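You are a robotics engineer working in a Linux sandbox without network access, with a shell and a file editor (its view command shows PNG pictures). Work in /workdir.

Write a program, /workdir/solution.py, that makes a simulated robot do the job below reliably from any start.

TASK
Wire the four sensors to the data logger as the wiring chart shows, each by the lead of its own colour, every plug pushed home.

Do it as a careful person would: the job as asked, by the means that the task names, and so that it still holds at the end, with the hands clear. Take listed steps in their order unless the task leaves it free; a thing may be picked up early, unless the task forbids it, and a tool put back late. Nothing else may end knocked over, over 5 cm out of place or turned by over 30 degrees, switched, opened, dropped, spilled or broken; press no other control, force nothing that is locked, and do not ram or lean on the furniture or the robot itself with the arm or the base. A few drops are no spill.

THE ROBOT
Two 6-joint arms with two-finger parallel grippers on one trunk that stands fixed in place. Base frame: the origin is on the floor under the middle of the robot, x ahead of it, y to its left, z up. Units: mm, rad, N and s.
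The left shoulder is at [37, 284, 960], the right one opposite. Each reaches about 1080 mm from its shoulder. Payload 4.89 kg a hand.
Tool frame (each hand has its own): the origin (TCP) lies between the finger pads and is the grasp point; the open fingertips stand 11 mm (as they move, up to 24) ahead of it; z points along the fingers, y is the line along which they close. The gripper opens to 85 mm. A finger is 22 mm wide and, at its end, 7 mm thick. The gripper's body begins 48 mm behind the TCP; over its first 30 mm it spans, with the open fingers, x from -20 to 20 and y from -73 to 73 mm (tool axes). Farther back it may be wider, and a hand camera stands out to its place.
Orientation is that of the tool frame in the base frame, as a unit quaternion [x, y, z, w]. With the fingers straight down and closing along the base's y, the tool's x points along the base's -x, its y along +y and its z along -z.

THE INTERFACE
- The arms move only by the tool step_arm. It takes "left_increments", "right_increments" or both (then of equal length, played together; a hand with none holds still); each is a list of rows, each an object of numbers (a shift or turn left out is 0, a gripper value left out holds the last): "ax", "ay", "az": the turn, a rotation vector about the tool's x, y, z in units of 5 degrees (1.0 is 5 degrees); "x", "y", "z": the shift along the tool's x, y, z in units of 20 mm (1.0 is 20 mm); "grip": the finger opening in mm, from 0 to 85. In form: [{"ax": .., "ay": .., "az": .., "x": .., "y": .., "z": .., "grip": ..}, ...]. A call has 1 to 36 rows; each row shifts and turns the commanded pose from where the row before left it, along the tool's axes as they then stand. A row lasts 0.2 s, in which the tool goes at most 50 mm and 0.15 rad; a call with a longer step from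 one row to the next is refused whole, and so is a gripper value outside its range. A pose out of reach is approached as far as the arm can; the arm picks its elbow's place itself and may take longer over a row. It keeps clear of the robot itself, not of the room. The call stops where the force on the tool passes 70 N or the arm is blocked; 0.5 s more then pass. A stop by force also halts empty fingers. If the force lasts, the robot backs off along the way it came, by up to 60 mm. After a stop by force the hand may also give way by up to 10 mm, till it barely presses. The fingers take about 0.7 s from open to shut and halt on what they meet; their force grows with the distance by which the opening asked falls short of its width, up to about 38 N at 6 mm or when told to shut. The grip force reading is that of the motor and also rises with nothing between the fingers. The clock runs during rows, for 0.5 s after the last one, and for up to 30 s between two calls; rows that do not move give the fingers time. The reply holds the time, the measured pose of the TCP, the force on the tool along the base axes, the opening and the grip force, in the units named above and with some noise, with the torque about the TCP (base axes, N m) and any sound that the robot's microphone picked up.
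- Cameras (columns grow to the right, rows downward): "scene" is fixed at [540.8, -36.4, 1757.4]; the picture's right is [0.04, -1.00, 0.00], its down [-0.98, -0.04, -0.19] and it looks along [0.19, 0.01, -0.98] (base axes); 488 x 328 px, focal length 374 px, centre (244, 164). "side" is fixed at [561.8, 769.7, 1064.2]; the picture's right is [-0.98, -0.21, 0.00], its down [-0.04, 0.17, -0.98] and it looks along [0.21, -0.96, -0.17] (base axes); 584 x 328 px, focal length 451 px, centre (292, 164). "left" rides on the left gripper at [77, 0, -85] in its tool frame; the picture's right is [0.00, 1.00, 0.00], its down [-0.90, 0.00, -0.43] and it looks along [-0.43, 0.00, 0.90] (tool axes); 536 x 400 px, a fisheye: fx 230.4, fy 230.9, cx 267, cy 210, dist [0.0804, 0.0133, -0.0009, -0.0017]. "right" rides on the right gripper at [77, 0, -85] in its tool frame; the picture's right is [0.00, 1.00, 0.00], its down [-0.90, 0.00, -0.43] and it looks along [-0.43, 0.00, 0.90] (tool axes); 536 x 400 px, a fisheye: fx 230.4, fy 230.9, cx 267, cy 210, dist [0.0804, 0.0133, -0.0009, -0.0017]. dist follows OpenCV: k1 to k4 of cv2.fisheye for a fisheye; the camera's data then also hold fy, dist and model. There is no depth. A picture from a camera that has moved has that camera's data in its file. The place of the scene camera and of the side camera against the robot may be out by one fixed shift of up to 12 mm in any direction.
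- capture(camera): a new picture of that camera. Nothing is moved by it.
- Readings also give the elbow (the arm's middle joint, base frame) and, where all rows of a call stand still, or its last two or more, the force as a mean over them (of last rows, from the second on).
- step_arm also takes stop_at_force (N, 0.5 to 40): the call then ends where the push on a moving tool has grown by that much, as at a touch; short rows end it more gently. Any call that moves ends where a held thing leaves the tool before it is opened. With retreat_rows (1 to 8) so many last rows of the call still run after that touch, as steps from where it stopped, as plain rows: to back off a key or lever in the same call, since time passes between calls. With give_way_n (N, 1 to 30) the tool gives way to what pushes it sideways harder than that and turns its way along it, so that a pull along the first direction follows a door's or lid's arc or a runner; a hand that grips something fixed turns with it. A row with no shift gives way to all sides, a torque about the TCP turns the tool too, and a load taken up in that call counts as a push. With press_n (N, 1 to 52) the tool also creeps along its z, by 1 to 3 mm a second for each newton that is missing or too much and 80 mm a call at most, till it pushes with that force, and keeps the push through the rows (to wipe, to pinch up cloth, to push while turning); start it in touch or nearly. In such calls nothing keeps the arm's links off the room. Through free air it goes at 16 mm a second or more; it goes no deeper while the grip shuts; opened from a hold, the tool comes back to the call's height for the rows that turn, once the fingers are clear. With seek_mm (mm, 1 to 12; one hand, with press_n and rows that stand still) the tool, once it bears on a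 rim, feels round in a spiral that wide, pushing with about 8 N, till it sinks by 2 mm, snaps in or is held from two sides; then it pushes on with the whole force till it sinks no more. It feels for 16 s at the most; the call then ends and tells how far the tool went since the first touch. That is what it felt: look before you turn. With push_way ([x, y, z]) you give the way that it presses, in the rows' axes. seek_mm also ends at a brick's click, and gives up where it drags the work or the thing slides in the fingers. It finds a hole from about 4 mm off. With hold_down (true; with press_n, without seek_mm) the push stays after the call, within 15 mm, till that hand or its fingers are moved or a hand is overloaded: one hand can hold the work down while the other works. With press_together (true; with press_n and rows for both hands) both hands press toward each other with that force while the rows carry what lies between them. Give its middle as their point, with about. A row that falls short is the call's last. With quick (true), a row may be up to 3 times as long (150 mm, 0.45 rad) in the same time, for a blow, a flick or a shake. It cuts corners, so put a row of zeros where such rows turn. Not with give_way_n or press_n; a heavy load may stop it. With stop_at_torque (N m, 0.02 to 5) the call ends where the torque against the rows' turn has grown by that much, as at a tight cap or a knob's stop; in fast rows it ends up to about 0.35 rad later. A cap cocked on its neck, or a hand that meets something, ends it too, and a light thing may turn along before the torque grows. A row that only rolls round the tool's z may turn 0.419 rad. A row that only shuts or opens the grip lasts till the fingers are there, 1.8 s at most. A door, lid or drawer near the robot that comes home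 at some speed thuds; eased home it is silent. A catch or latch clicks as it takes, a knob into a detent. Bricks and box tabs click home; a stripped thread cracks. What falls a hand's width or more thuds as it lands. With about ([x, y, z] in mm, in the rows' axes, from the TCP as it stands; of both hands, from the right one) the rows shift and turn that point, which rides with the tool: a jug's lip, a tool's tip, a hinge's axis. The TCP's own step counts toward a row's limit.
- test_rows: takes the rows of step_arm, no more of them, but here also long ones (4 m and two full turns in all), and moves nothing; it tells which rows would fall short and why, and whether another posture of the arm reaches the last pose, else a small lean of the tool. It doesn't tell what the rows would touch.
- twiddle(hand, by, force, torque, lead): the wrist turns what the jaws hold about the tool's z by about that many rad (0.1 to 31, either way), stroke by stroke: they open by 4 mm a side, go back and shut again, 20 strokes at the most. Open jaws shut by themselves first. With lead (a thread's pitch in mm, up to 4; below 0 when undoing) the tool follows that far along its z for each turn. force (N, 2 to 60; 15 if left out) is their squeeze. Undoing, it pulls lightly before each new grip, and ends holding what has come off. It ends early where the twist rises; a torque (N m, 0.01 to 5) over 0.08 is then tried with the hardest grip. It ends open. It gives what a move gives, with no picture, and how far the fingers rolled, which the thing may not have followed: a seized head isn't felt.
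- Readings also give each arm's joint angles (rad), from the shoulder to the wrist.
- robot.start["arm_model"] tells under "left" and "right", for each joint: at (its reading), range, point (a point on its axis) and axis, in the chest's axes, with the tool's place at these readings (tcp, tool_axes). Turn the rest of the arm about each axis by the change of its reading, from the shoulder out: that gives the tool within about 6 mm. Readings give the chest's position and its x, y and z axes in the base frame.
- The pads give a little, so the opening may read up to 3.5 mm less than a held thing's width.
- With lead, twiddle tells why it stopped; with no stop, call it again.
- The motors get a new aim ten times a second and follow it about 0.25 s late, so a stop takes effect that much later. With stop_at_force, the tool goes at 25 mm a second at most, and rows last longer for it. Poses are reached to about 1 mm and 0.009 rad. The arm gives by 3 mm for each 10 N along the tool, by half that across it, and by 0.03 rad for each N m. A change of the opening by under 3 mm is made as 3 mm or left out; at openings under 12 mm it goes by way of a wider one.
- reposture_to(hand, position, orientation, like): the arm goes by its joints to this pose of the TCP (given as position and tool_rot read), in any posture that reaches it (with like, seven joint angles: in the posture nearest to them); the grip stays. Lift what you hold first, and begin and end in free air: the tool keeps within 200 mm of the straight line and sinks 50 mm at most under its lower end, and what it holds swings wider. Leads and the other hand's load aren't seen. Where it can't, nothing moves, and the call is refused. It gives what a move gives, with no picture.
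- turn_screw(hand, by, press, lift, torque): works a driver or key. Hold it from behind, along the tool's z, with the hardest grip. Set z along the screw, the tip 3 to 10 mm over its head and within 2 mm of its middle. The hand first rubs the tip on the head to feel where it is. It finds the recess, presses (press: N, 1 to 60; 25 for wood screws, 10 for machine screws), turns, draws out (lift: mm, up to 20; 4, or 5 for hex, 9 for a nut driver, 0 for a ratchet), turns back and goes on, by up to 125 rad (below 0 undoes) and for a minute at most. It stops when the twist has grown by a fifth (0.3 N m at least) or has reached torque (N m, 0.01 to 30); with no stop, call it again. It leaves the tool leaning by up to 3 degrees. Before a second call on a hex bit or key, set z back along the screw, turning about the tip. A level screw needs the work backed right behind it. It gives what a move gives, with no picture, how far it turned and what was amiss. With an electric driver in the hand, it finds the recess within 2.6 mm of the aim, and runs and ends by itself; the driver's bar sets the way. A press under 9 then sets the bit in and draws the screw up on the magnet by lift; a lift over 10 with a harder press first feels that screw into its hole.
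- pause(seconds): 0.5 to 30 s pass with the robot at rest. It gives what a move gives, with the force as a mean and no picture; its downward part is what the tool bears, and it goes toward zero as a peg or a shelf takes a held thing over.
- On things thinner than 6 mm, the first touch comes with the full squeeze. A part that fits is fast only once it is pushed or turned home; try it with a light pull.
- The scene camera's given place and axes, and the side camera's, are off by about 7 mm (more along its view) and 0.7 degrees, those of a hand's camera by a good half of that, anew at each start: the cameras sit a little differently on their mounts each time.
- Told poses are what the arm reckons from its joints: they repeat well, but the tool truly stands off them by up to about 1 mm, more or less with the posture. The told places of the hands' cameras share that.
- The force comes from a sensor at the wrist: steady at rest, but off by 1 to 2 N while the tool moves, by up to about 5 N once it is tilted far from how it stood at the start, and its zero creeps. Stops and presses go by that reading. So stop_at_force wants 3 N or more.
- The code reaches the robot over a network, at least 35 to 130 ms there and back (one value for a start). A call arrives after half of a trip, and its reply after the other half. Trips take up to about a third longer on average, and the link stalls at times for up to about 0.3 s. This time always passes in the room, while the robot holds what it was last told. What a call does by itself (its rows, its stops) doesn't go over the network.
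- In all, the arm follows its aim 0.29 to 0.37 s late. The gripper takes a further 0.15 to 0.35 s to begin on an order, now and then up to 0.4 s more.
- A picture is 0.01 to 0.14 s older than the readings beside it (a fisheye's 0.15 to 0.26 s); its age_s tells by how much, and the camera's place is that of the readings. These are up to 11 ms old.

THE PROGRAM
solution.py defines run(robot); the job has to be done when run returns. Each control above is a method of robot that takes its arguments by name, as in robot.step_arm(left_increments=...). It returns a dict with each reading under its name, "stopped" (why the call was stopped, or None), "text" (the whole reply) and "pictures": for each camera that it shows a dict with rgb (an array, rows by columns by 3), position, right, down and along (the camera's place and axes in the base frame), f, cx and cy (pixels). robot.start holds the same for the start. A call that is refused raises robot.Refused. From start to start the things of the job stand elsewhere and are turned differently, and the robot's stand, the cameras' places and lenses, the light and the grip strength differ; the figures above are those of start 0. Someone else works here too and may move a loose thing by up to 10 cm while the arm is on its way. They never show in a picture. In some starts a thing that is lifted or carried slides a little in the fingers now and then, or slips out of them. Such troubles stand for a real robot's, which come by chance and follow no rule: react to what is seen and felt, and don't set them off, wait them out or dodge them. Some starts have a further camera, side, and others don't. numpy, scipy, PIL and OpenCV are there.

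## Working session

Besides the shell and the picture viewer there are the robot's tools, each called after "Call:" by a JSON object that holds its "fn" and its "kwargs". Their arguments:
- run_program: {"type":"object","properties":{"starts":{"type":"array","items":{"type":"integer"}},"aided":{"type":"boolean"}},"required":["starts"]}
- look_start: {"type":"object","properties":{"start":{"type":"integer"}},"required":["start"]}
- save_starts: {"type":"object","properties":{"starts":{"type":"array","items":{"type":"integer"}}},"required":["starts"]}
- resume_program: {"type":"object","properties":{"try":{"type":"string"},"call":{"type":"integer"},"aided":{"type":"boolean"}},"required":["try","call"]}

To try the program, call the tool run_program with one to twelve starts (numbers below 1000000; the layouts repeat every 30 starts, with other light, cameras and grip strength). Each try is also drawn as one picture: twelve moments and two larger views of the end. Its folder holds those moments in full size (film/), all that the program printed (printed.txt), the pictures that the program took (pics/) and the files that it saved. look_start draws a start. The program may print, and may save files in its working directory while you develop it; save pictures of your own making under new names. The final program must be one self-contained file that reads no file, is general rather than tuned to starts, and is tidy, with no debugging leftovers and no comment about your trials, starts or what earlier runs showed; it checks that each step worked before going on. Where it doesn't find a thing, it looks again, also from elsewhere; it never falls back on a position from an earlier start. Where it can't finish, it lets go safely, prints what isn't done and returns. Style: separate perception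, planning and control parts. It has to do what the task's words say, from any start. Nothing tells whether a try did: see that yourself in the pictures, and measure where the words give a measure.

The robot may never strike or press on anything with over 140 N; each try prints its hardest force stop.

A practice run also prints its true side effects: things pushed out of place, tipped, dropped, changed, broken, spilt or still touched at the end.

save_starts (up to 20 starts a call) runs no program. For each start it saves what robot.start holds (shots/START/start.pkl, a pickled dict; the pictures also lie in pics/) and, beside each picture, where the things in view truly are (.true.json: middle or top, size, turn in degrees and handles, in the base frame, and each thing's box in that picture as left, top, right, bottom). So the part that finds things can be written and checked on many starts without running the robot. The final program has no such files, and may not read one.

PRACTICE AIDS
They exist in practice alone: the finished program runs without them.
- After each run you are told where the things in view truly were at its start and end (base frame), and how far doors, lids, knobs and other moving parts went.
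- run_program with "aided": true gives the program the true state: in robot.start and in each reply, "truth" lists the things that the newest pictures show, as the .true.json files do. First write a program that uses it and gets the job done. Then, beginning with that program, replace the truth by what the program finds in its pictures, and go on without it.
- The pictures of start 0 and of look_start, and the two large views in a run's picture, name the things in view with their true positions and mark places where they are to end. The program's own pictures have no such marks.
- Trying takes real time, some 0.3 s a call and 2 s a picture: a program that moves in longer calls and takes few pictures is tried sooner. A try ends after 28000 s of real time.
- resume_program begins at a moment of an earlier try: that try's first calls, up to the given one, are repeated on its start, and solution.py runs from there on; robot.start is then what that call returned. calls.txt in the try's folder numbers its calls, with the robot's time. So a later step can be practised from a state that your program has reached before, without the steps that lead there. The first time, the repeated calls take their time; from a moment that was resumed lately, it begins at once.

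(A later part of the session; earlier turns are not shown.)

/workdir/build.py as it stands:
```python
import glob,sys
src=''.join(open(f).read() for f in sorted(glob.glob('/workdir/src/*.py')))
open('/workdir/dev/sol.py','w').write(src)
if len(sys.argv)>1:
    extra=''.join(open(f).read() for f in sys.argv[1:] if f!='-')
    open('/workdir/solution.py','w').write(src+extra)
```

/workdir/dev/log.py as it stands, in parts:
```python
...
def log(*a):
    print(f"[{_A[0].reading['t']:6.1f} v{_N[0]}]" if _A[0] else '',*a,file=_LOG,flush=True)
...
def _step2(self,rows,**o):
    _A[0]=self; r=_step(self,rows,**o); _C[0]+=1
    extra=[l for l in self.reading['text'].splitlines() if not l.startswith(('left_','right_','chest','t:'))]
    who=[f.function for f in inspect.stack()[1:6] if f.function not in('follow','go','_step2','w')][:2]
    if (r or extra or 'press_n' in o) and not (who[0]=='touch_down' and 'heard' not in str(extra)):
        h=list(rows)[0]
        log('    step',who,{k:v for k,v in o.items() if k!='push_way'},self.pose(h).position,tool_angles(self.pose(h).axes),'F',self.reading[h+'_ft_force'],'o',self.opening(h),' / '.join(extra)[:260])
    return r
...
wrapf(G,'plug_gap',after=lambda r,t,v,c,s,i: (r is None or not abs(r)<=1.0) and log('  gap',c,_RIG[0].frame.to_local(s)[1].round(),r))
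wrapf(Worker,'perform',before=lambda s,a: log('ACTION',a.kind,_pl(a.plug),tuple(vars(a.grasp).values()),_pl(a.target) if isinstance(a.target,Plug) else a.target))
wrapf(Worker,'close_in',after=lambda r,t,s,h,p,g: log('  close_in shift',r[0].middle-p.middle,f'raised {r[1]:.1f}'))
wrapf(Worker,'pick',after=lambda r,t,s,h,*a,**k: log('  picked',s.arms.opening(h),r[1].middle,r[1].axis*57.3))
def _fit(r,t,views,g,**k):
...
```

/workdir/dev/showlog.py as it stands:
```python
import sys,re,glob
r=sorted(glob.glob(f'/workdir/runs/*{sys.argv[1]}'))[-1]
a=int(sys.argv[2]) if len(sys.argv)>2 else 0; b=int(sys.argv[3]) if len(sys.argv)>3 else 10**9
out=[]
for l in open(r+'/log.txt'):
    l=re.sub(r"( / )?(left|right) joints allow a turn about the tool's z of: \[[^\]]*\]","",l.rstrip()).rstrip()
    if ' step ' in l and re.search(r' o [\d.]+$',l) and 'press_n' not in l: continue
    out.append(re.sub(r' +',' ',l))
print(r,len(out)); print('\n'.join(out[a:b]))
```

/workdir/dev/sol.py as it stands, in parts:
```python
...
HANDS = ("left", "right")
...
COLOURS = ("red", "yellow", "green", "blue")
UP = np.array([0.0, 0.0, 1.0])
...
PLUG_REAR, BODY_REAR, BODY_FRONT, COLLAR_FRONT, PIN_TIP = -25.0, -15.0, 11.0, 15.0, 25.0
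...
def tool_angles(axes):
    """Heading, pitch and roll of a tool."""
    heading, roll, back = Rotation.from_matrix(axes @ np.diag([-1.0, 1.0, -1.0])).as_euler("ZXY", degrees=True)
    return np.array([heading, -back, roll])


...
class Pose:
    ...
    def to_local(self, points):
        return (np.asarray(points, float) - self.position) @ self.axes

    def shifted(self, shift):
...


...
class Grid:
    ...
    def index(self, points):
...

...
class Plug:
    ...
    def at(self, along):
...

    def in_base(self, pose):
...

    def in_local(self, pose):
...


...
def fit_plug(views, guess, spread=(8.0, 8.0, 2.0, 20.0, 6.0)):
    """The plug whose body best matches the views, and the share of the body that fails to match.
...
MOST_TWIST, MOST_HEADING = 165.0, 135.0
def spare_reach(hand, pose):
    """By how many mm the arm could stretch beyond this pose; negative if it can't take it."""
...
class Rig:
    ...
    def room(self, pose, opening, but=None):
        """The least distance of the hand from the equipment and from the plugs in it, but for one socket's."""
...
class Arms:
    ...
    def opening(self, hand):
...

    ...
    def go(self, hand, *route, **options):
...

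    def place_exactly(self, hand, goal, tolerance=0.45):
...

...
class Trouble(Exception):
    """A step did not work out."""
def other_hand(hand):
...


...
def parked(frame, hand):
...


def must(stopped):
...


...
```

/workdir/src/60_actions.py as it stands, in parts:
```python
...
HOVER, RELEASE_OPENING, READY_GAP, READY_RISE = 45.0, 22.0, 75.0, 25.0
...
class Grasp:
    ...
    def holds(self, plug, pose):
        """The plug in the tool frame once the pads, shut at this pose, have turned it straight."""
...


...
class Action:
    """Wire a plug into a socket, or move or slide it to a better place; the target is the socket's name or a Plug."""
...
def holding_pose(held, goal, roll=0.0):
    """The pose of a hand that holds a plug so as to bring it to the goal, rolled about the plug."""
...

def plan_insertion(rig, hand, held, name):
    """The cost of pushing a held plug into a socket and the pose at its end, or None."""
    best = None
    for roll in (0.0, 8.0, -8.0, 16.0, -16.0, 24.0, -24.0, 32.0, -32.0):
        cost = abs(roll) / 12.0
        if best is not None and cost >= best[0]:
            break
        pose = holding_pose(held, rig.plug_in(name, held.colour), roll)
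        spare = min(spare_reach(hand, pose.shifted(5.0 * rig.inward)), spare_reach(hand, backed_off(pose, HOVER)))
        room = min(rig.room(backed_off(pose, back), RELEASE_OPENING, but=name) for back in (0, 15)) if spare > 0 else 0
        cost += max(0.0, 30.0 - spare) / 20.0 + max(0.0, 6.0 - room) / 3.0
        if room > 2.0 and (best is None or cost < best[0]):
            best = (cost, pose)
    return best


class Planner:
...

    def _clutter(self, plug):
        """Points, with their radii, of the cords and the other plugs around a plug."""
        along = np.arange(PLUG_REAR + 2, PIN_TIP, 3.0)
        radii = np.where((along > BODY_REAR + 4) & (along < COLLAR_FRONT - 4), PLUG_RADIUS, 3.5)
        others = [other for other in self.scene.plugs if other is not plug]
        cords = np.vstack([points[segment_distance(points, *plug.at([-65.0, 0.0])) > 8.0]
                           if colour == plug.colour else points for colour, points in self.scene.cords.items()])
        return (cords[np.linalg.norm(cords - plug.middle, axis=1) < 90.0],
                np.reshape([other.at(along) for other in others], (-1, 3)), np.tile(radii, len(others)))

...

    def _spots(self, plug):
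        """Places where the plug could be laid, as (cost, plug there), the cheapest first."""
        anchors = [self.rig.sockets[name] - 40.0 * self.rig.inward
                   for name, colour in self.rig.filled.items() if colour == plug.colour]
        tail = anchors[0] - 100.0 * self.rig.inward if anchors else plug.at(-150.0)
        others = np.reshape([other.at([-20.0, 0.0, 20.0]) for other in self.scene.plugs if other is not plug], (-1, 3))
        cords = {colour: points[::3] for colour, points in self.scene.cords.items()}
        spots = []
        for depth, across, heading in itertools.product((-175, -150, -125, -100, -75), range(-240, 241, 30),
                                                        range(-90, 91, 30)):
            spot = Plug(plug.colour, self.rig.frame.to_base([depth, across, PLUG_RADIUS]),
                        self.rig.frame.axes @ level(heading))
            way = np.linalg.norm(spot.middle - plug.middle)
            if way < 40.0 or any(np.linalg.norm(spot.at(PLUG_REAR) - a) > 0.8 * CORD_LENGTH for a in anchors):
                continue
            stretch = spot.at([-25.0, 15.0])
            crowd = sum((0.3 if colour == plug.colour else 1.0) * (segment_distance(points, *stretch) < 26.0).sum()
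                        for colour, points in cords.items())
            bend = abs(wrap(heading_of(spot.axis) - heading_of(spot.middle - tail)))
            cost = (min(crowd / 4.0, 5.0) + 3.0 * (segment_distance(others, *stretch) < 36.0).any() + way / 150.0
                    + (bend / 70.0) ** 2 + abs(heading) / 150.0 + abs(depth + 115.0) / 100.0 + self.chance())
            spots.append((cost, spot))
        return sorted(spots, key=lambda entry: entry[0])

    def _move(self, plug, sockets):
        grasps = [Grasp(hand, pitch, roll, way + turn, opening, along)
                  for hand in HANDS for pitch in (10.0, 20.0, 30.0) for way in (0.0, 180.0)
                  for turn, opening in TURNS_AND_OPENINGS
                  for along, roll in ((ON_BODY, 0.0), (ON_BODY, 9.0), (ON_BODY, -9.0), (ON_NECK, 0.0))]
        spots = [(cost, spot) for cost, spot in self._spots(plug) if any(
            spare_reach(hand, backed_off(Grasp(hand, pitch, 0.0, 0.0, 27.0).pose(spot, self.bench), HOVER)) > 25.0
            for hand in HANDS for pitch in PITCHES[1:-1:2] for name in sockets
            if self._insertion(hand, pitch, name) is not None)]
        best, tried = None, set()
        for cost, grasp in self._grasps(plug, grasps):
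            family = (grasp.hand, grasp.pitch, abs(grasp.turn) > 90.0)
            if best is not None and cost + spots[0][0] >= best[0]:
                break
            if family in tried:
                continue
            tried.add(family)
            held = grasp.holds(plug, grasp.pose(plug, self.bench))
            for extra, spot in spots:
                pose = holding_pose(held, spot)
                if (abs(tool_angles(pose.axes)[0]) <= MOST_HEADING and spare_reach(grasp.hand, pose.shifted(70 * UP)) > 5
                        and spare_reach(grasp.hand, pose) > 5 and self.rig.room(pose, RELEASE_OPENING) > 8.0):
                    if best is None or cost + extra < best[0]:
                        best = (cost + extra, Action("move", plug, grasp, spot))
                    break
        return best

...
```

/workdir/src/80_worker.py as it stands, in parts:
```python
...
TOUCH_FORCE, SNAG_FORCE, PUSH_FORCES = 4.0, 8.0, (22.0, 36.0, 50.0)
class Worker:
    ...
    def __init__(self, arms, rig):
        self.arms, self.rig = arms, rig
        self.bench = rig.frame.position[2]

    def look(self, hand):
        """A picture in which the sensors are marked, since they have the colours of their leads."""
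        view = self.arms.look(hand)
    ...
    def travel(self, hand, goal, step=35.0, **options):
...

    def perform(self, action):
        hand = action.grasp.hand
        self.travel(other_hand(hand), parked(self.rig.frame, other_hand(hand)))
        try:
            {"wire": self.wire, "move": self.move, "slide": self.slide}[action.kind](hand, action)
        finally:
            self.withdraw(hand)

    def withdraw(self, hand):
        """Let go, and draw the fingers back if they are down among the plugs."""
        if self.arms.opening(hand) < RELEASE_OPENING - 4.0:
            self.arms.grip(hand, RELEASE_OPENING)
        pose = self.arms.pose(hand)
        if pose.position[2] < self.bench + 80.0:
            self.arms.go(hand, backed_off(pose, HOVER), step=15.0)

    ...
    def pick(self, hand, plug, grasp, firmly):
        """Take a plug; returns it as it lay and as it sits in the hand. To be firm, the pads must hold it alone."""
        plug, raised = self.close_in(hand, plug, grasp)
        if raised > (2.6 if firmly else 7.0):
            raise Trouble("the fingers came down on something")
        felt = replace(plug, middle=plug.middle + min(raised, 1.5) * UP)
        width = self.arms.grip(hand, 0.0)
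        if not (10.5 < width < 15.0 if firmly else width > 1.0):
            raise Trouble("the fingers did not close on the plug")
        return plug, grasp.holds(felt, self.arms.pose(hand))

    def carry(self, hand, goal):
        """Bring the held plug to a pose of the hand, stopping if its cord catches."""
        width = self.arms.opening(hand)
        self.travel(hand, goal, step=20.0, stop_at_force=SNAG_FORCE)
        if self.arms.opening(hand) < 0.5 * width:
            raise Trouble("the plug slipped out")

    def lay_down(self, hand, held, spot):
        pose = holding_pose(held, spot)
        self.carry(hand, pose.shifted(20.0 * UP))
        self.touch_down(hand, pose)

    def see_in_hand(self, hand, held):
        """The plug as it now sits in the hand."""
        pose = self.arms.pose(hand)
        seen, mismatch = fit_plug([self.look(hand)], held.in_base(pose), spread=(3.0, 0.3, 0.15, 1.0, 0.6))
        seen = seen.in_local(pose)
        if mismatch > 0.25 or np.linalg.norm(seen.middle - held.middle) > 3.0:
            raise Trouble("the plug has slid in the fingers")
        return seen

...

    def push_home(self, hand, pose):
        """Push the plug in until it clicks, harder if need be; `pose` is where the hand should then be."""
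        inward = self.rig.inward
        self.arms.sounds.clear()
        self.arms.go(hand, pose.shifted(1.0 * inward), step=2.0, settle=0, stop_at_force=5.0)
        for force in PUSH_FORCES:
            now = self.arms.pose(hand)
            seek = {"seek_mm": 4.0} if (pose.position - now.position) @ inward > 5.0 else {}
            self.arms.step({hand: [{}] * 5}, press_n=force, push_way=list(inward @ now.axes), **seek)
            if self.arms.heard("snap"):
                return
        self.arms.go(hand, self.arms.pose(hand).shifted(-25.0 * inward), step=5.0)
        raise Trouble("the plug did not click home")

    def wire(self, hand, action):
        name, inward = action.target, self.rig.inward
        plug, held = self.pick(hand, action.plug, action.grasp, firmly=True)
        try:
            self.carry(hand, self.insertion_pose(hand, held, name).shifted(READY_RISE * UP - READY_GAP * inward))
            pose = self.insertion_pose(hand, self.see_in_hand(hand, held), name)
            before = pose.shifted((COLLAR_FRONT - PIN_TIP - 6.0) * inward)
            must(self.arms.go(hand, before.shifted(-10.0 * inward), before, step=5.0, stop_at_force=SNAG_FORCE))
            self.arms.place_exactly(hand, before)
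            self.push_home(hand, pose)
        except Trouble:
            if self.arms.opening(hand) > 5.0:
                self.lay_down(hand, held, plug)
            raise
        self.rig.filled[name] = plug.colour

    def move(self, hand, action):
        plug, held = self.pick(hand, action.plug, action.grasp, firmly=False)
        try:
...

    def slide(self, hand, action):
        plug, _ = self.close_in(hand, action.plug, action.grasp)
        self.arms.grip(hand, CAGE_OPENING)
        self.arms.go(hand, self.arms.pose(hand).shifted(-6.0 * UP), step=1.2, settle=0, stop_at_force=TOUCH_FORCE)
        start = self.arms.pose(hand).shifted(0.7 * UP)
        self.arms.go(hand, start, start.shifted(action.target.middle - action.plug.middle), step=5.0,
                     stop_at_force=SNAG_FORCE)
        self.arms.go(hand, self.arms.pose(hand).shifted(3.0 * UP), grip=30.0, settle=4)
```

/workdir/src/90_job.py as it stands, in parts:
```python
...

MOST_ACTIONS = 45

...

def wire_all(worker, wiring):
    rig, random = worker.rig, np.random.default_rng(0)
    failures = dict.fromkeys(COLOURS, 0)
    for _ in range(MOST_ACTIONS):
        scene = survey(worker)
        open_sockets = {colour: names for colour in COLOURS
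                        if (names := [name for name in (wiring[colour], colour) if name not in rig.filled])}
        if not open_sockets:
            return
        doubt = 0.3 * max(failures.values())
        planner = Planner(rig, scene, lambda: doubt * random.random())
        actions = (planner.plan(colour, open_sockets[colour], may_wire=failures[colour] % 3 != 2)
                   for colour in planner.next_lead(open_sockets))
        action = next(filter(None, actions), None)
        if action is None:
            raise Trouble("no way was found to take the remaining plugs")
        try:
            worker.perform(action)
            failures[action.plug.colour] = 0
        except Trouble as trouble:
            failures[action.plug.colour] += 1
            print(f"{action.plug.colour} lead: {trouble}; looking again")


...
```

View /workdir/v/a.png

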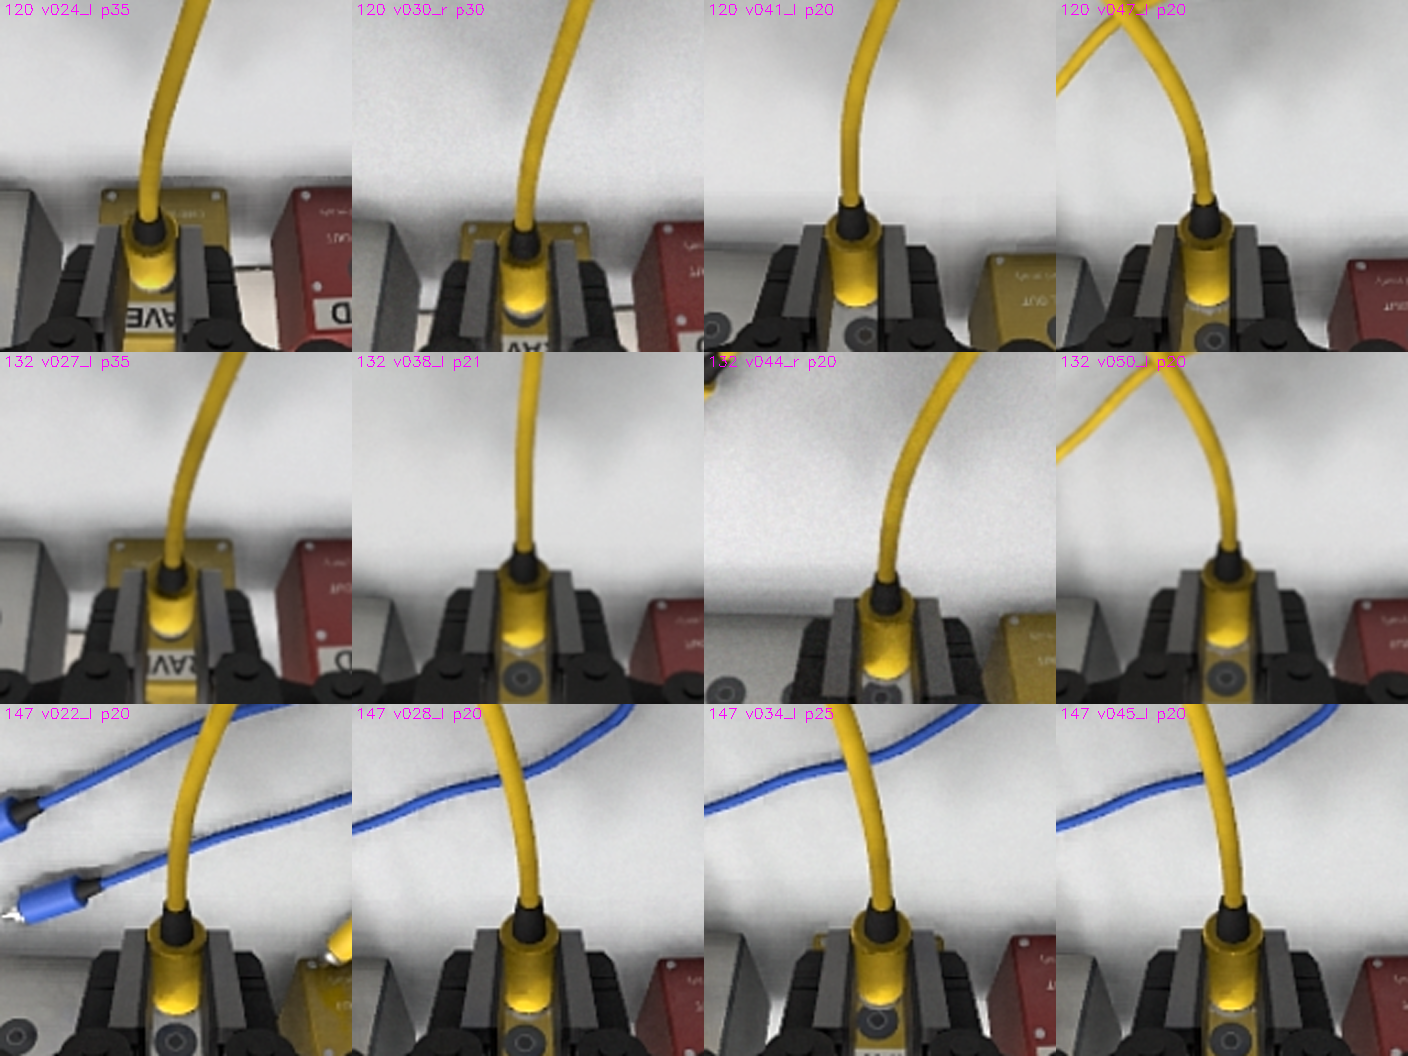

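```bash
cd /workdir; grep -n "AHEAD" src/*.py | head -3; python3 - <<'E'
import re
def sub(f,a,b,n=1):
    s=open(f).read(); assert s.count(a)>=1,(f,a); open(f,'w').write(s.replace(a,b,n))
# planner: refuge
sub('src/60_actions.py','''    def _clutter(self, plug):''','''    def refuge(self, hand, held, carried, lying):
        """Where to lay a plug that is in the hand: `carried` is where it is, `lying` where it was taken from."""
        found = self._first_fit(hand, held, self._spots(lying, carried, 0.0))
        return found and found[1]

    def _clutter(self, plug):''')
sub('src/60_actions.py','''    def _spots(self, plug):
        """Places where the plug could be laid, as (cost, plug there), the cheapest first."""
''','''    def _spots(self, plug, start, least_way):
        """Places where the plug could be laid, coming from `start`, as (cost, plug there), the cheapest first."""
''')
sub('src/60_actions.py','''else plug.at(-150.0)''','''else start.at(-150.0)''')
sub('src/60_actions.py','''            way = np.linalg.norm(spot.middle - plug.middle)
            if way < 40.0 or''','''            way = np.linalg.norm(spot.middle - start.middle)
            if way < least_way or''')
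sub('src/60_actions.py','''    def _move(self, plug, sockets):''','''    def _first_fit(self, hand, held, spots):
        """The first of the rated spots at which the hand can lay the held plug."""
        for cost, spot in spots:
            pose = holding_pose(held, spot)
            if (abs(tool_angles(pose.axes)[0]) <= MOST_HEADING and self.rig.room(pose, RELEASE_OPENING) > 8.0
                    and min(spare_reach(hand, pose), spare_reach(hand, pose.shifted(70.0 * UP))) > 5.0):
                return cost, spot
        return None

    def _move(self, plug, sockets):''')
sub('src/60_actions.py','in self._spots(plug) if any(','in self._spots(plug, plug, 40.0) if any(')
s=open('src/60_actions.py').read()
a=s.index("            held = grasp.holds(plug, grasp.pose(plug, self.bench))\n            for extra"); b=s.index("        return best\n\n    def _slide")
s=s[:a]+'''            found = self._first_fit(grasp.hand, grasp.holds(plug, grasp.pose(plug, self.bench)), spots)
            if found and (best is None or cost + found[0] < best[0]):
                best = (cost + found[0], Action("move", plug, grasp, found[1]))
'''+s[b:]
s=s.replace("if best is not None and cost + spots[0][0] >= best[0]:","if not spots or best is not None and cost + spots[0][0] >= best[0]:")
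open('src/60_actions.py','w').write(s)

s=open('src/80_worker.py').read()
a=s.index("    def perform(self, action):"); b=s.index("    def withdraw(")
s=s[:a]+'''    def perform(self, action, planner):
        """Carry out an action. If it fails, a plug that is still held is laid where the planner says."""
        hand = action.grasp.hand
        self.travel(other_hand(hand), parked(self.rig.frame, other_hand(hand)))
        try:
            {"wire": self.wire, "move": self.move, "slide": self.slide}[action.kind](hand, action)
        except Trouble:
            if self.held is not None:
                spot = planner.refuge(hand, self.held, self.held.in_base(self.arms.pose(hand)), action.plug)
                if spot is not None:
                    self.lay_down(hand, spot)
            raise
        finally:
            self.withdraw(hand)

'''+s[b:]
s=s.replace('''        self.bench = rig.frame.position[2]

''','''        self.bench = rig.frame.position[2]
        self.held = None

''',1)
s=s.replace('''        if self.arms.opening(hand) < RELEASE_OPENING - 4.0:''','''        self.held = None
        if self.arms.opening(hand) < RELEASE_OPENING - 4.0:''')
s=s.replace('''"""Take a plug; returns it as it lay and as it sits in the hand. To be firm, the pads must hold it alone."""''','''"""Take a plug. To hold it firmly, the pads must close on its body and on nothing else."""''')
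s=s.replace('''        return plug, grasp.holds(felt, self.arms.pose(hand))''','''        self.held = grasp.holds(felt, self.arms.pose(hand))''')
s=s.replace('''        self.travel(hand, goal, step=20.0, stop_at_force=SNAG_FORCE)
        if self.arms.opening(hand) < 0.5 * width:
            raise Trouble("the plug slipped out")
''','''        try:
            self.travel(hand, goal, step=20.0, stop_at_force=SNAG_FORCE)
        finally:
            if self.arms.opening(hand) < 0.5 * width:
                self.held = None
                raise Trouble("the plug slipped out")
''')
s=s.replace('''    def lay_down(self, hand, held, spot):
        pose = holding_pose(held, spot)''','''    def lay_down(self, hand, spot):
        pose = holding_pose(self.held, spot)''')
a=s.index("    def see_in_hand("); b=s.index("    def push_home(")
s=s[:a]+'''    def see_in_hand(self, hand):
        """Find how the plug now sits in the hand."""
        pose = self.arms.pose(hand)
        seen, mismatch = fit_plug([self.look(hand)], self.held.in_base(pose), spread=(3.0, 0.3, 0.15, 1.0, 0.6))
        seen = seen.in_local(pose)
        if mismatch > 0.3 or np.linalg.norm(seen.middle - self.held.middle) > 4.0:
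            raise Trouble("the plug has slid in the fingers")
        self.held = seen

    def insertion_pose(self, hand, name):
        found = plan_insertion(self.rig, hand, self.held, name)
        if found is None:
            raise Trouble("the socket can't be reached with this hold")
        return found[1]

'''+s[b:]
a=s.index("    def wire("); b=s.index("    def slide(")
s=s[:a]+'''    def wire(self, hand, action):
        name, inward = action.target, self.rig.inward
        self.pick(hand, action.plug, action.grasp, firmly=True)
        self.carry(hand, self.insertion_pose(hand, name).shifted(ready_offset(self.rig, name)))
        self.see_in_hand(hand)
        pose = self.insertion_pose(hand, name)
        before = pose.shifted((COLLAR_FRONT - PIN_TIP - 6.0) * inward)
        must(self.arms.go(hand, before.shifted(-30.0 * inward + 10.0 * UP), before.shifted(-10.0 * inward), before,
                          step=5.0, stop_at_force=SNAG_FORCE))
        self.arms.place_exactly(hand, before)
        self.push_home(hand, pose)
        self.rig.filled[name] = action.plug.colour

    def move(self, hand, action):
        self.pick(hand, action.plug, action.grasp, firmly=False)
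        self.lay_down(hand, action.target)

'''+s[b:]
open('src/80_worker.py','w').write(s)
sub('src/60_actions.py','''def plan_insertion(''','''def ready_offset(rig, name):
    """From a socket to where the held plug is looked at: never in front of a sensor of its own colour."""
    aside = -48.0 * np.sign(rig.frame.to_local(rig.sockets[name])[1]) if name in COLOURS else 0.0
    return rig.frame.axes @ (-READY_GAP, aside, READY_RISE)


def plan_insertion(''')
sub('src/90_job.py','worker.perform(action)','worker.perform(action, planner)')
sub('src/90_job.py','MOST_ACTIONS = 45','MOST_ACTIONS = 20')
sub('src/90_job.py','''            print(f"{action.plug.colour} lead: {trouble}; looking again")\n''','')
sub('src/90_job.py','''    wire_all(worker, wiring)
    print("filled", rig.filled)''','''    try:
        wire_all(worker, wiring)
    except Trouble as trouble:
        print(trouble)
    for hand in HANDS:
        worker.travel(hand, parked(rig.frame, hand))
    print("filled", len(rig.filled))''')
# dev log
sub('dev/log.py',"if not l.startswith(('left_','right_','chest','t:'))]","if not l.startswith(('left_','right_','chest','t:','left joints','right joints','stops so far'))]")
sub('dev/log.py',"before=lambda s,a: log('ACTION'","before=lambda s,a,p: log('ACTION'")
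sub('dev/log.py',"s.arms.opening(h),r[1].middle,r[1].axis*57.3))","s.arms.opening(h),s.held.middle,'p%.0f'%np.degrees(np.arctan2(s.held.axis[2],-s.held.axis[0]))))")
sub('dev/log.py',"' / '.join(extra)[:260]","' / '.join(e[:70] for e in extra)")
E
python3 build.py dev/log.py; python3 -c "import solution" ; rm -f log.txt
```

```text
src/30_equipment.py:7:AHEAD, LEFT = level(0.0), level(90.0)
src/30_equipment.py:26:        points = Grid.around(np.array([740.0, 0.0, height]), -AHEAD, -LEFT, 360, 760, 3.0).points()
src/30_equipment.py:37:    points = Grid.around(np.array([860.0, 0.0, height]), -AHEAD, -LEFT, 560, 1100, 2.0).points()
```

Call:
{"fn": "run_program", "kwargs": {"starts": [120,121,122,123,124,125], "aided": true}}

```text
start 120: the program ran to its end; ended at 1348 s after 516 calls; force stops 0; side effects: none; picture: runs/009_start120/film.png
truly, at the start (base frame, mm): red lead middle [681.0, -321.0, 743.0]; red plug middle [675.0, -203.0, 747.0], turned -1.0 degrees; red plug middle [717.0, -208.0, 747.0], turned 172.0 degrees; yellow lead middle [752.0, 112.0, 743.0]; yellow plug middle [769.0, -5.0, 747.0], turned 19.0 degrees; yellow plug middle [808.0, 8.0, 747.0], turned -170.0 degrees; blue lead middle [648.0, 111.0, 743.0]; blue plug middle [639.0, -6.0, 747.0], turned 7.0 degrees; blue plug middle [680.0, -2.0, 747.0], turned -176.0 degrees; green lead middle [783.0, -268.0, 743.0]; green plug middle [754.0, -154.0, 747.0], turned 19.0 degrees; green plug middle [796.0, -151.0, 747.0], turned -177.0 degrees; sieve lid middle [710.0, 445.0, 754.0], turned -90.0 degrees; black sieve middle [825.0, 445.0, 756.0], turned -110.0 degrees; teal sieve middle [705.0, 560.0, 756.0], turned -98.0 degrees
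truly, at the end (base frame, mm): red lead middle [665.0, -53.0, 726.0]; red plug middle [608.0, -41.0, 563.0], turned -103.0 degrees; red plug middle [834.0, -43.0, 785.0], turned -90.0 degrees; yellow lead middle [724.0, 105.0, 778.0]; yellow plug middle [834.0, 61.0, 785.0], turned -96.0 degrees; yellow plug middle [835.0, 149.0, 786.0], turned -91.0 degrees; blue lead middle [669.0, -105.0, 749.0]; blue plug middle [576.0, -46.0, 609.0], turned -119.0 degrees; blue plug middle [834.0, -199.0, 786.0], turned 95.0 degrees; green lead middle [762.0, -147.0, 766.0]; green plug middle [834.0, -292.0, 785.0], turned 86.0 degrees; green plug middle [834.0, -9.0, 784.0], turned 86.0 degrees; sieve lid middle [710.0, 445.0, 754.0], turned -90.0 degrees; teal sieve middle [705.0, 560.0, 756.0], turned -98.0 degrees; bleed cap middle [690.0, -585.0, 752.0], turned -90.0 degrees; cell head middle [800.0, -500.0, 765.0], turned -90.0 degrees
filled 6

start 121: the program crashed; ended at 455 s after 191 calls; force stops 2, the hardest at 113 N; side effects: red lead is still touched; picture: runs/009_start121/film.png
truly, at the start (base frame, mm): red lead middle [696.0, -238.0, 744.0]; red plug middle [646.0, -133.0, 747.0], turned -168.0 degrees; red plug middle [687.0, -120.0, 747.0], turned -167.0 degrees; yellow lead middle [804.0, 141.0, 743.0]; yellow plug middle [739.0, 42.0, 747.0], turned -22.0 degrees; yellow plug middle [778.0, 26.0, 747.0], turned 149.0 degrees; blue lead middle [666.0, 264.0, 743.0]; blue plug middle [674.0, 147.0, 747.0], turned 15.0 degrees; blue plug middle [714.0, 157.0, 747.0], turned -167.0 degrees; green lead middle [750.0, -253.0, 744.0]; green plug middle [788.0, -140.0, 747.0], turned 154.0 degrees; green plug middle [821.0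, -161.0, 747.0], turned 150.0 degrees
truly, at the end (base frame, mm): red lead middle [775.0, 64.0, 808.0]; red plug middle [833.0, -44.0, 787.0], turned 110.0 degrees; red plug middle [834.0, 240.0, 785.0], turned 98.0 degrees; yellow lead middle [748.0, 27.0, 779.0]; yellow plug middle [834.0, 59.0, 786.0], turned 79.0 degrees; yellow plug middle [834.0, -52.0, 747.0], turned 33.0 degrees; blue lead middle [666.0, 264.0, 743.0]; blue plug middle [674.0, 147.0, 747.0], turned 15.0 degrees; blue plug middle [714.0, 157.0, 747.0], turned -166.0 degrees; green lead middle [757.0, -14.0, 799.0]; green plug middle [760.0, -76.0, 758.0], turned 26.0 degrees; green plug middle [762.0, -141.0, 747.0], turned -175.0 degrees; wiring chart middle [1093.0, -22.0, 873.0], turned -82.0 degrees; sieve lid middle [710.0, 445.0, 754.0], turned -90.0 degrees; teal sieve middle [705.0, 560.0, 756.0], turned -98.0 degrees; black sieve middle [825.0, 445.0, 756.0], turned -110.0 degrees
a move was stopped (stopped in row 9 (right hand): the force on the tool passed its limit at 80 N (the readings are from after the stop); the commanded pose is now the measured one)
Traceback (most recent call last):
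  File "solution.py", line 1477, in run
    worker.travel(hand, parked(rig.frame, hand))
    ~~~~~~~~~~~~~^^^^^^^^^^^^^^^^^^^^^^^^^^^^^^^
  File "solution.py", line 1270, in travel
    must(self.arms.go(hand, *route, step=step, **options))
    ~~~~^^^^^^^^^^^^^^^^^^^^^^^^^^^^^^^^^^^^^^^^^^^^^^^^^^
  File "solution.py", line 1178, in must
    raise Trouble(f"a move was stopped ({stopped})")
<run_path>.Trouble: a move was stopped (stopped in row 4 (right hand): the force on the tool passed its limit at 113 N (the readings are from after the stop); the commanded pose is now the measured one)

start 122: the program ran to its end; ended at 981 s after 385 calls; force stops 0; side effects: none; picture: runs/009_start122/film.png
truly, at the start (base frame, mm): red lead middle [774.0, -343.0, 743.0]; red plug middle [724.0, -236.0, 747.0], turned 21.0 degrees; red plug middle [765.0, -225.0, 747.0], turned -166.0 degrees; yellow lead middle [833.0, 190.0, 743.0]; yellow plug middle [837.0, 72.0, 747.0], turned 13.0 degrees; yellow plug middle [878.0, 81.0, 747.0], turned -177.0 degrees; blue lead middle [773.0, 63.0, 743.0]; blue plug middle [799.0, -51.0, 747.0], turned 25.0 degrees; blue plug middle [838.0, -35.0, 747.0], turned -158.0 degrees; green lead middle [863.0, -320.0, 743.0]; green plug middle [822.0, -210.0, 747.0], turned -172.0 degrees; green plug middle [863.0, -202.0, 747.0], turned -170.0 degrees
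truly, at the end (base frame, mm): red lead middle [814.0, 51.0, 769.0]; red plug middle [884.0, -91.0, 785.0], turned -90.0 degrees; red plug middle [885.0, 192.0, 785.0], turned 91.0 degrees; yellow lead middle [787.0, 83.0, 758.0]; yellow plug middle [885.0, 10.0, 785.0], turned -102.0 degrees; yellow plug middle [884.0, 98.0, 786.0], turned -82.0 degrees; blue lead middle [759.0, -126.0, 754.0]; blue plug middle [884.0, -161.0, 784.0], turned 96.0 degrees; blue plug middle [852.0, -38.0, 746.0], turned 112.0 degrees; green lead middle [802.0, -200.0, 766.0]; green plug middle [884.0, -59.0, 785.0], turned 92.0 degrees; green plug middle [884.0, -343.0, 785.0], turned 91.0 degrees; sieve lid middle [760.0, 395.0, 754.0], turned -90.0 degrees; teal sieve middle [755.0, 510.0, 756.0], turned -98.0 degrees; bleed cap middle [740.0, -635.0, 752.0], turned -90.0 degrees; black sieve middle [875.0, 395.0, 756.0], turned -110.0 degrees
filled 7

start 123: the program ran to its end; ended at 1003 s after 371 calls; force stops 0; side effects: none; picture: runs/009_start123/film.png
truly, at the start (base frame, mm): red lead middle [660.0, -127.0, 743.0]; red plug middle [659.0, -10.0, 747.0], turned -4.0 degrees; red plug middle [700.0, -17.0, 747.0], turned 170.0 degrees; yellow lead middle [821.0, 254.0, 743.0]; yellow plug middle [782.0, 145.0, 747.0], turned -14.0 degrees; yellow plug middle [822.0, 134.0, 747.0], turned 163.0 degrees; blue lead middle [709.0, 313.0, 743.0]; blue plug middle [668.0, 202.0, 747.0], turned -9.0 degrees; blue plug middle [709.0, 195.0, 747.0], turned 169.0 degrees; green lead middle [817.0, -114.0, 743.0]; green plug middle [766.0, -19.0, 747.0], turned -147.0 degrees; green plug middle [800.0, 5.0, 747.0], turned -146.0 degrees; sieve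 lid middle [710.0, 495.0, 754.0], turned -90.0 degrees; cell head middle [800.0, -450.0, 765.0], turned -90.0 degrees; black sieve middle [825.0, 495.0, 756.0], turned -110.0 degrees; bleed cap middle [690.0, -535.0, 752.0], turned -90.0 degrees
truly, at the end (base frame, mm): red lead middle [775.0, 133.0, 772.0]; red plug middle [833.0, 8.0, 785.0], turned -91.0 degrees; red plug middle [834.0, 292.0, 785.0], turned 90.0 degrees; yellow lead middle [776.0, 206.0, 774.0]; yellow plug middle [834.0, 111.0, 786.0], turned -92.0 degrees; yellow plug middle [834.0, 198.0, 785.0], turned -85.0 degrees; blue lead middle [730.0, -111.0, 765.0]; blue plug middle [834.0, -61.0, 785.0], turned 92.0 degrees; blue plug middle [834.0, -149.0, 786.0], turned 85.0 degrees; green lead middle [766.0, -76.0, 769.0]; green plug middle [834.0, 43.0, 784.0], turned -65.0 degrees; green plug middle [834.0, -242.0, 785.0], turned 88.0 degrees; sieve lid middle [710.0, 495.0, 754.0], turned -90.0 degrees; bleed cap middle [690.0, -535.0, 752.0], turned -90.0 degrees; sheathed clay specimen middle [710.0, -605.0, 778.0], turned -90.0 degrees; cell head middle [800.0, -450.0, 765.0], turned -90.0 degrees
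filled 8

start 124: the program ran to its end; ended at 1166 s after 462 calls; force stops 0; side effects: none; picture: runs/009_start124/film.png
truly, at the start (base frame, mm): red lead middle [745.0, -307.0, 743.0]; red plug middle [705.0, -196.0, 747.0], turned 19.0 degrees; red plug middle [746.0, -189.0, 747.0], turned -172.0 degrees; yellow lead middle [775.0, 159.0, 743.0]; yellow plug middle [793.0, 43.0, 747.0], turned -11.0 degrees; yellow plug middle [833.0, 56.0, 747.0], turned -163.0 degrees; blue lead middle [741.0, 94.0, 744.0]; blue plug middle [704.0, -17.0, 747.0], turned -9.0 degrees; blue plug middle [745.0, -23.0, 747.0], turned -8.0 degrees; green lead middle [767.0, -213.0, 743.0]; green plug middle [744.0, -98.0, 747.0], turned 148.0 degrees; green plug middle [780.0, -119.0, 747.0], turned 148.0 degrees
truly, at the end (base frame, mm): red lead middle [815.0, 52.0, 779.0]; red plug middle [885.0, -92.0, 785.0], turned -88.0 degrees; red plug middle [885.0, 192.0, 785.0], turned 90.0 degrees; yellow lead middle [770.0, -90.0, 759.0]; yellow plug middle [845.0, -226.0, 753.0], turned -71.0 degrees; yellow plug middle [884.0, 9.0, 785.0], turned -87.0 degrees; blue lead middle [788.0, -192.0, 764.0]; blue plug middle [885.0, -160.0, 785.0], turned -92.0 degrees; blue plug middle [884.0, -249.0, 786.0], turned 82.0 degrees; green lead middle [853.0, -218.0, 768.0]; green plug middle [884.0, -343.0, 785.0], turned -93.0 degrees; green plug middle [885.0, -59.0, 785.0], turned 88.0 degrees; sieve lid middle [760.0, 395.0, 754.0], turned -90.0 degrees; teal sieve middle [755.0, 510.0, 756.0], turned -98.0 degrees; bleed cap middle [740.0, -635.0, 752.0], turned -90.0 degrees; black sieve middle [875.0, 395.0, 756.0], turned -110.0 degrees
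filled 7

start 125: the program ran to its end; ended at 827 s after 292 calls; force stops 0; side effects: none; picture: runs/009_start125/film.png
truly, at the start (base frame, mm): red lead middle [790.0, -351.0, 743.0]; red plug middle [723.0, -253.0, 747.0], turned -159.0 degrees; red plug middle [753.0, -243.0, 747.0], turned -153.0 degrees; yellow lead middle [866.0, 183.0, 743.0]; yellow plug middle [817.0, 77.0, 747.0], turned -17.0 degrees; yellow plug middle [857.0, 65.0, 747.0], turned 159.0 degrees; blue lead middle [728.0, 192.0, 743.0]; blue plug middle [721.0, 75.0, 747.0], turned 8.0 degrees; blue plug middle [763.0, 80.0, 747.0], turned -175.0 degrees; green lead middle [842.0, -345.0, 744.0]; green plug middle [812.0, -232.0, 746.0], turned -171.0 degrees; green plug middle [849.0, -227.0, 746.0], turned -175.0 degrees
truly, at the end (base frame, mm): red lead middle [818.0, 50.0, 773.0]; red plug middle [884.0, -91.0, 784.0], turned -87.0 degrees; red plug middle [885.0, 192.0, 785.0], turned 90.0 degrees; yellow lead middle [781.0, 61.0, 765.0]; yellow plug middle [885.0, 99.0, 785.0], turned -87.0 degrees; yellow plug middle [884.0, 10.0, 785.0], turned 87.0 degrees; blue lead middle [751.0, -107.0, 753.0]; blue plug middle [885.0, -160.0, 785.0], turned -90.0 degrees; blue plug middle [795.0, 36.0, 746.0], turned 149.0 degrees; green lead middle [802.0, -199.0, 768.0]; green plug middle [884.0, -58.0, 785.0], turned 92.0 degrees; green plug middle [884.0, -343.0, 786.0], turned 94.0 degrees; sieve lid middle [760.0, 395.0, 754.0], turned -90.0 degrees; teal sieve middle [755.0, 510.0, 756.0], turned -98.0 degrees; bleed cap middle [740.0, -635.0, 752.0], turned -90.0 degrees; black sieve middle [875.0, 395.0, 756.0], turned -110.0 degrees
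no way was found to take the remaining plugs
filled 7
```

```bash
cd /workdir; python3 dev/showlog.py 009_start121 | cut -c1-260
```

```text
/workdir/runs/009_start121 64
[ 41.9 v14] rig [850.6 -24.7 740. ] -0.02
[ 58.6 v16] wiring {'red': 4, 'yellow': 1, 'green': 3, 'blue': 6}
[ 70.3 v20] scene (5s) calls 42 b[-176.5 172. 7. ] h-76 b[-135.9 182.2 7. ] h-76 r[-163.2 -94.2 7. ] h104 g[ -62. -114.7 7. ] h65 r[-204.2 -107.2 7. ] h102 g[ -28. -135.8 7. ] h62 y[-110.7 67.7 7. ] h-114 y[-72.2 51.2 7. ] h-114 filled []
[ 70.3 v20] ACTION wire r[-204.2 -107.2 7. ] h102 ('right', 20.0, 0.0, 0.0, 27.0, 0.0) 4
[ 89.5 v21] close_in shift [ 0.2 -1.4 -0. ] raised 0.9
[ 91.1 v21] picked 12.7 [-0.2 0. 21.1] p20
[ 101.7 v22] in hand [-0.2 0. 21.1] -> [ 1.3 0.5 20.6] mis 0.24 truth [-0. 0.4 22.9]
[ 106.0 v22] push to [829.7 -42.2 804.9] [-0. 20. 0.]
[ 107.5 v22] step ['push_home', 'wire'] {'stop_at_force': 5.0} [817.9 -42.3 805.9] [-0.3 20. 0.3] F [0.3, -0.1, -0.1] o 12.7 stopped in row 4 (right hand): the force on the tool changed by as muc
[ 111.5 v22] step ['push_home', 'wire'] {'press_n': 22.0, 'seek_mm': 4.0} [828.3 -42.4 807.6] [-0.3 16.1 -0.4] F [-1.6, -0.2, 0.0] o 12.7 the right tool went since the first touch: [8.5, 0.2, 1.8] / heard: snap / stopped in row 5 (right hand): it sank and bear
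[ 124.3 v26] scene (5s) calls 64 b[-176.5 171.7 7. ] h-76 b[-136. 182. 7.] h-76 g[ -39. -141.1 7. ] h6 y[-110.9 67.5 7. ] h-114 g[-48.7 -97.5 7. ] h-3 r[-66.9 -53.4 7. ] h38 y[-72.3 51.2 7. ] h-114 filled [4]
[ 124.3 v26] ACTION wire r[-66.9 -53.4 7. ] h38 ('left', 20.0, 0.0, 0.0, 27.0, 0.0) red
[ 144.9 v27] close_in shift [-1.1 -1.1 -0. ] raised 0.2
[ 146.4 v27] picked 12.3 [-0.4 0. 21.5] p20
[ 162.6 v28] in hand [-0.4 0. 21.5] -> [ 0. 0.4 21.4] mis 0.19 truth [-0.1 0.3 22.5]
[ 171.4 v28] push to [828.7 243. 805.3] [-0. 19.8 0. ]
[ 173.0 v28] step ['push_home', 'wire'] {'stop_at_force': 5.0} [818. 242.5 805.8] [-0.3 19.9 0.5] F [1.4, -1.8, -0.5] o 12.3 stopped in row 5 (left hand): the force on the tool changed by as much
[ 182.2 v28] step ['push_home', 'wire'] {'press_n': 22.0, 'seek_mm': 4.0} [828.4 243.3 807.2] [-2.3 15.3 0.8] F [-1.5, -1.5, -0.9] o 12.3 the left tool went since the first touch: [7.6, 0.6, 1.3] / heard: snap / stopped in row 5 (left hand): it sank and bears 
[ 195.1 v32] gap red -17.0 2.0
[ 195.1 v32] scene (5s) calls 89 b[-135.9 182.2 7. ] h-76 b[-176.4 171.8 7. ] h-76 g[-84.8 -71.6 7. ] h-68 y[-110.9 67.6 7. ] h-115 g[-50. -54.6 7. ] h-74 y[-70.5 55. 7. ] h64 filled [4, 'red']
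[ 195.1 v32] ACTION wire y[-110.9 67.6 7. ] h-115 ('left', 10.0, 6.0, 0.0, 20.0, 0.0) 1
[ 215.1 v33] close_in shift [ 0.4 0.6 -0. ] raised 1.0
[ 216.7 v33] picked 13.7 [-1. 0. 21.] p10
[ 224.7 v34] in hand [-1. -0. 21.] -> [-1. 0.4 21. ] mis 0.14 truth [-2.2 -0.3 22.5]
[ 230.2 v34] push to [830.9 59.9 805.6] [-0. 10.1 0. ]
[ 232.3 v34] step ['push_home', 'wire'] {'stop_at_force': 5.0} [823.9 59.3 805.8] [ 0.2 10.3 -0.2] F [3.3, -2.4, -1.9] o 13.3 stopped in row 7 (left hand): the force on the tool changed by as much
[ 240.5 v34] step ['push_home', 'wire'] {'press_n': 22.0, 'seek_mm': 4.0} [830.6 58.2 807.9] [-0.1 6. 2.8] F [-1.8, -1.1, -0.6] o 13.3 the left tool went since the first touch: [6.4, -1.2, 1.9] / heard: snap / stopped in row 5 (left hand): it sank and bears ag
[ 253.2 v38] gap red -17.0 2.0
[ 253.2 v38] gap yellow 85.0 1.5
[ 253.2 v38] scene (5s) calls 112 b[-136. 181.8 7. ] h-76 b[-176.5 171.7 7. ] h-76 y[-69.1 48.3 7. ] h-103 g[-82.7 -65.5 7. ] h-73 g[-49.6 -58.5 7. ] h-78 filled [4, 'red', 1]
[ 253.2 v38] ACTION move y[-69.1 48.3 7. ] h-103 ('left', 20.0, 0.0, 180.0, 27.0, 0.0) y[-125. -60. 7.] h-90
[ 275.0 v39] close_in shift [-0.2 -0.5 -0. ] raised 0.3
[ 276.8 v39] picked 12.7 [-0.7 0. 21.6] p-160
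[ 282.7 v39] step ['travel', 'carry'] {'stop_at_force': 8.0} [761.5 -19.2 843. ] [81.4 20.5 0.2] F [0.7, 3.6, -1.8] o 12.3 stopped in row 7 (left hand): the force on the tool changed by as much
[ 284.4 v39] step ['travel', 'carry'] {'stop_at_force': 8.0} [759.3 -23.5 845.4] [82.3 20.5 0.4] F [1.3, 4.3, -3.7] o 12.3 stopped in row 3 (left hand): the force on the tool changed by as much
[ 287.0 v39] TROUBLE a move was stopped (stopped in row 3 (left hand): the force on the tool changed by as much as was asked; the commanded pose now lies on the row's line, as far along as the tool got)
[ 297.8 v43] scene (6s) calls 130 b[-176.4 171.7 7. ] h-76 b[-135.9 181.9 7. ] h-76 y[-65.5 -6.2 7. ] h-85 filled [4, 'red', 1]
[ 297.8 v43] ACTION wire y[-65.5 -6.2 7. ] h-85 ('left', 35.0, 0.0, 0.0, 27.0, 0.0) yellow
[ 311.2 v44] hover mis 0.49
[ 313.2 v44] TROUBLE the plug is not where it was
[ 324.2 v48] scene (7s) calls 141 b[-135.9 182. 7. ] h-76 b[-176.4 171.7 7. ] h-76 y[-65.5 -6.1 7. ] h-85 filled [4, 'red', 1]
[ 324.2 v48] ACTION move y[-65.5 -6.1 7. ] h-85 ('left', 30.0, 0.0, 0.0, 20.0, 0.0) y[-125. -60. 7.] h-60
[ 338.6 v49] hover mis 0.57
[ 340.8 v49] TROUBLE the plug is not where it was
[ 351.6 v53] scene (6s) calls 152 b[-176.5 171.6 7. ] h-76 b[-135.9 182. 7. ] h-76 y[-65.7 -6.1 7. ] h-85 filled [4, 'red', 1]
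[ 351.6 v53] ACTION wire y[-65.7 -6.1 7. ] h-85 ('right', 25.0, 0.0, 0.0, 20.0, 0.0) yellow
[ 367.6 v54] hover mis 0.24
[ 372.3 v54] close_in shift [-0.1 0.3 -0. ] raised 9.6
[ 374.2 v54] TROUBLE the fingers came down on something
[ 385.1 v58] gap red -17.0 4.0
[ 385.1 v58] scene (7s) calls 166 b[-135.9 182. 7. ] h-76 b[-176.5 171.8 7. ] h-76 y[-62.8 -8.3 7. ] h-86 filled [4, 'red', 1]
[ 385.1 v58] ACTION move y[-62.8 -8.3 7. ] h-86 ('right', 20.0, 0.0, 12.0, 25.0, -37.0) y[-125. -60. 7.] h-90
[ 402.6 v59] hover mis 0.65
[ 404.6 v59] TROUBLE the plug is not where it was
[ 415.4 v63] gap red -17.0 4.0
[ 415.4 v63] scene (7s) calls 177 b[-135.8 182.1 7. ] h-76 b[-176.4 171.8 7. ] h-76 y[-62.8 -8.4 7. ] h-86 filled [4, 'red', 1]
[ 415.4 v63] ACTION move y[-62.8 -8.4 7. ] h-86 ('right', 20.0, 0.0, 168.0, 25.0, -37.0) y[-125. -90. 7.] h-90
[ 436.4 v64] close_in shift [-0.2 -0.8 -0. ] raised 1.0
[ 437.9 v64] picked 2.9 [33.8 0. 8.9] p-160
[ 443.3 v64] step ['travel', 'carry'] {'stop_at_force': 8.0} [767.9 -26.5 844.4] [84.2 20.4 -0.1] F [2.2, 4.7, -1.9] o 2.9 stopped in row 6 (right hand): the force on the tool changed by as muc
[ 444.9 v64] step ['travel', 'carry'] {'stop_at_force': 8.0} [762.2 -25.6 844.5] [84.7 20. -0.3] F [2.1, 4.8, -0.7] o 2.9 stopped in row 2 (right hand): the force on the tool changed by as muc
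[ 447.3 v64] TROUBLE a move was stopped (stopped in row 2 (right hand): the force on the tool changed by as much as was asked; the commanded pose now lies on the row's line, as far along as the tool got)
[ 450.6 v64] step ['travel', 'look_over'] {} [766.1 -67. 852.9] [41.7 20.8 -1.4] F [15.9, 11.1, -10.8] o 32.4 stopped in row 9 (right hand): the force on the tool passed its limit
[ 454.7 v64] step ['travel', 'run'] {} [763.7 -73.2 853.2] [36.7 23.8 -1.5] F [17.9, 15.1, -11.6] o 34.8 stopped in row 4 (right hand): the force on the tool passed its limit
```

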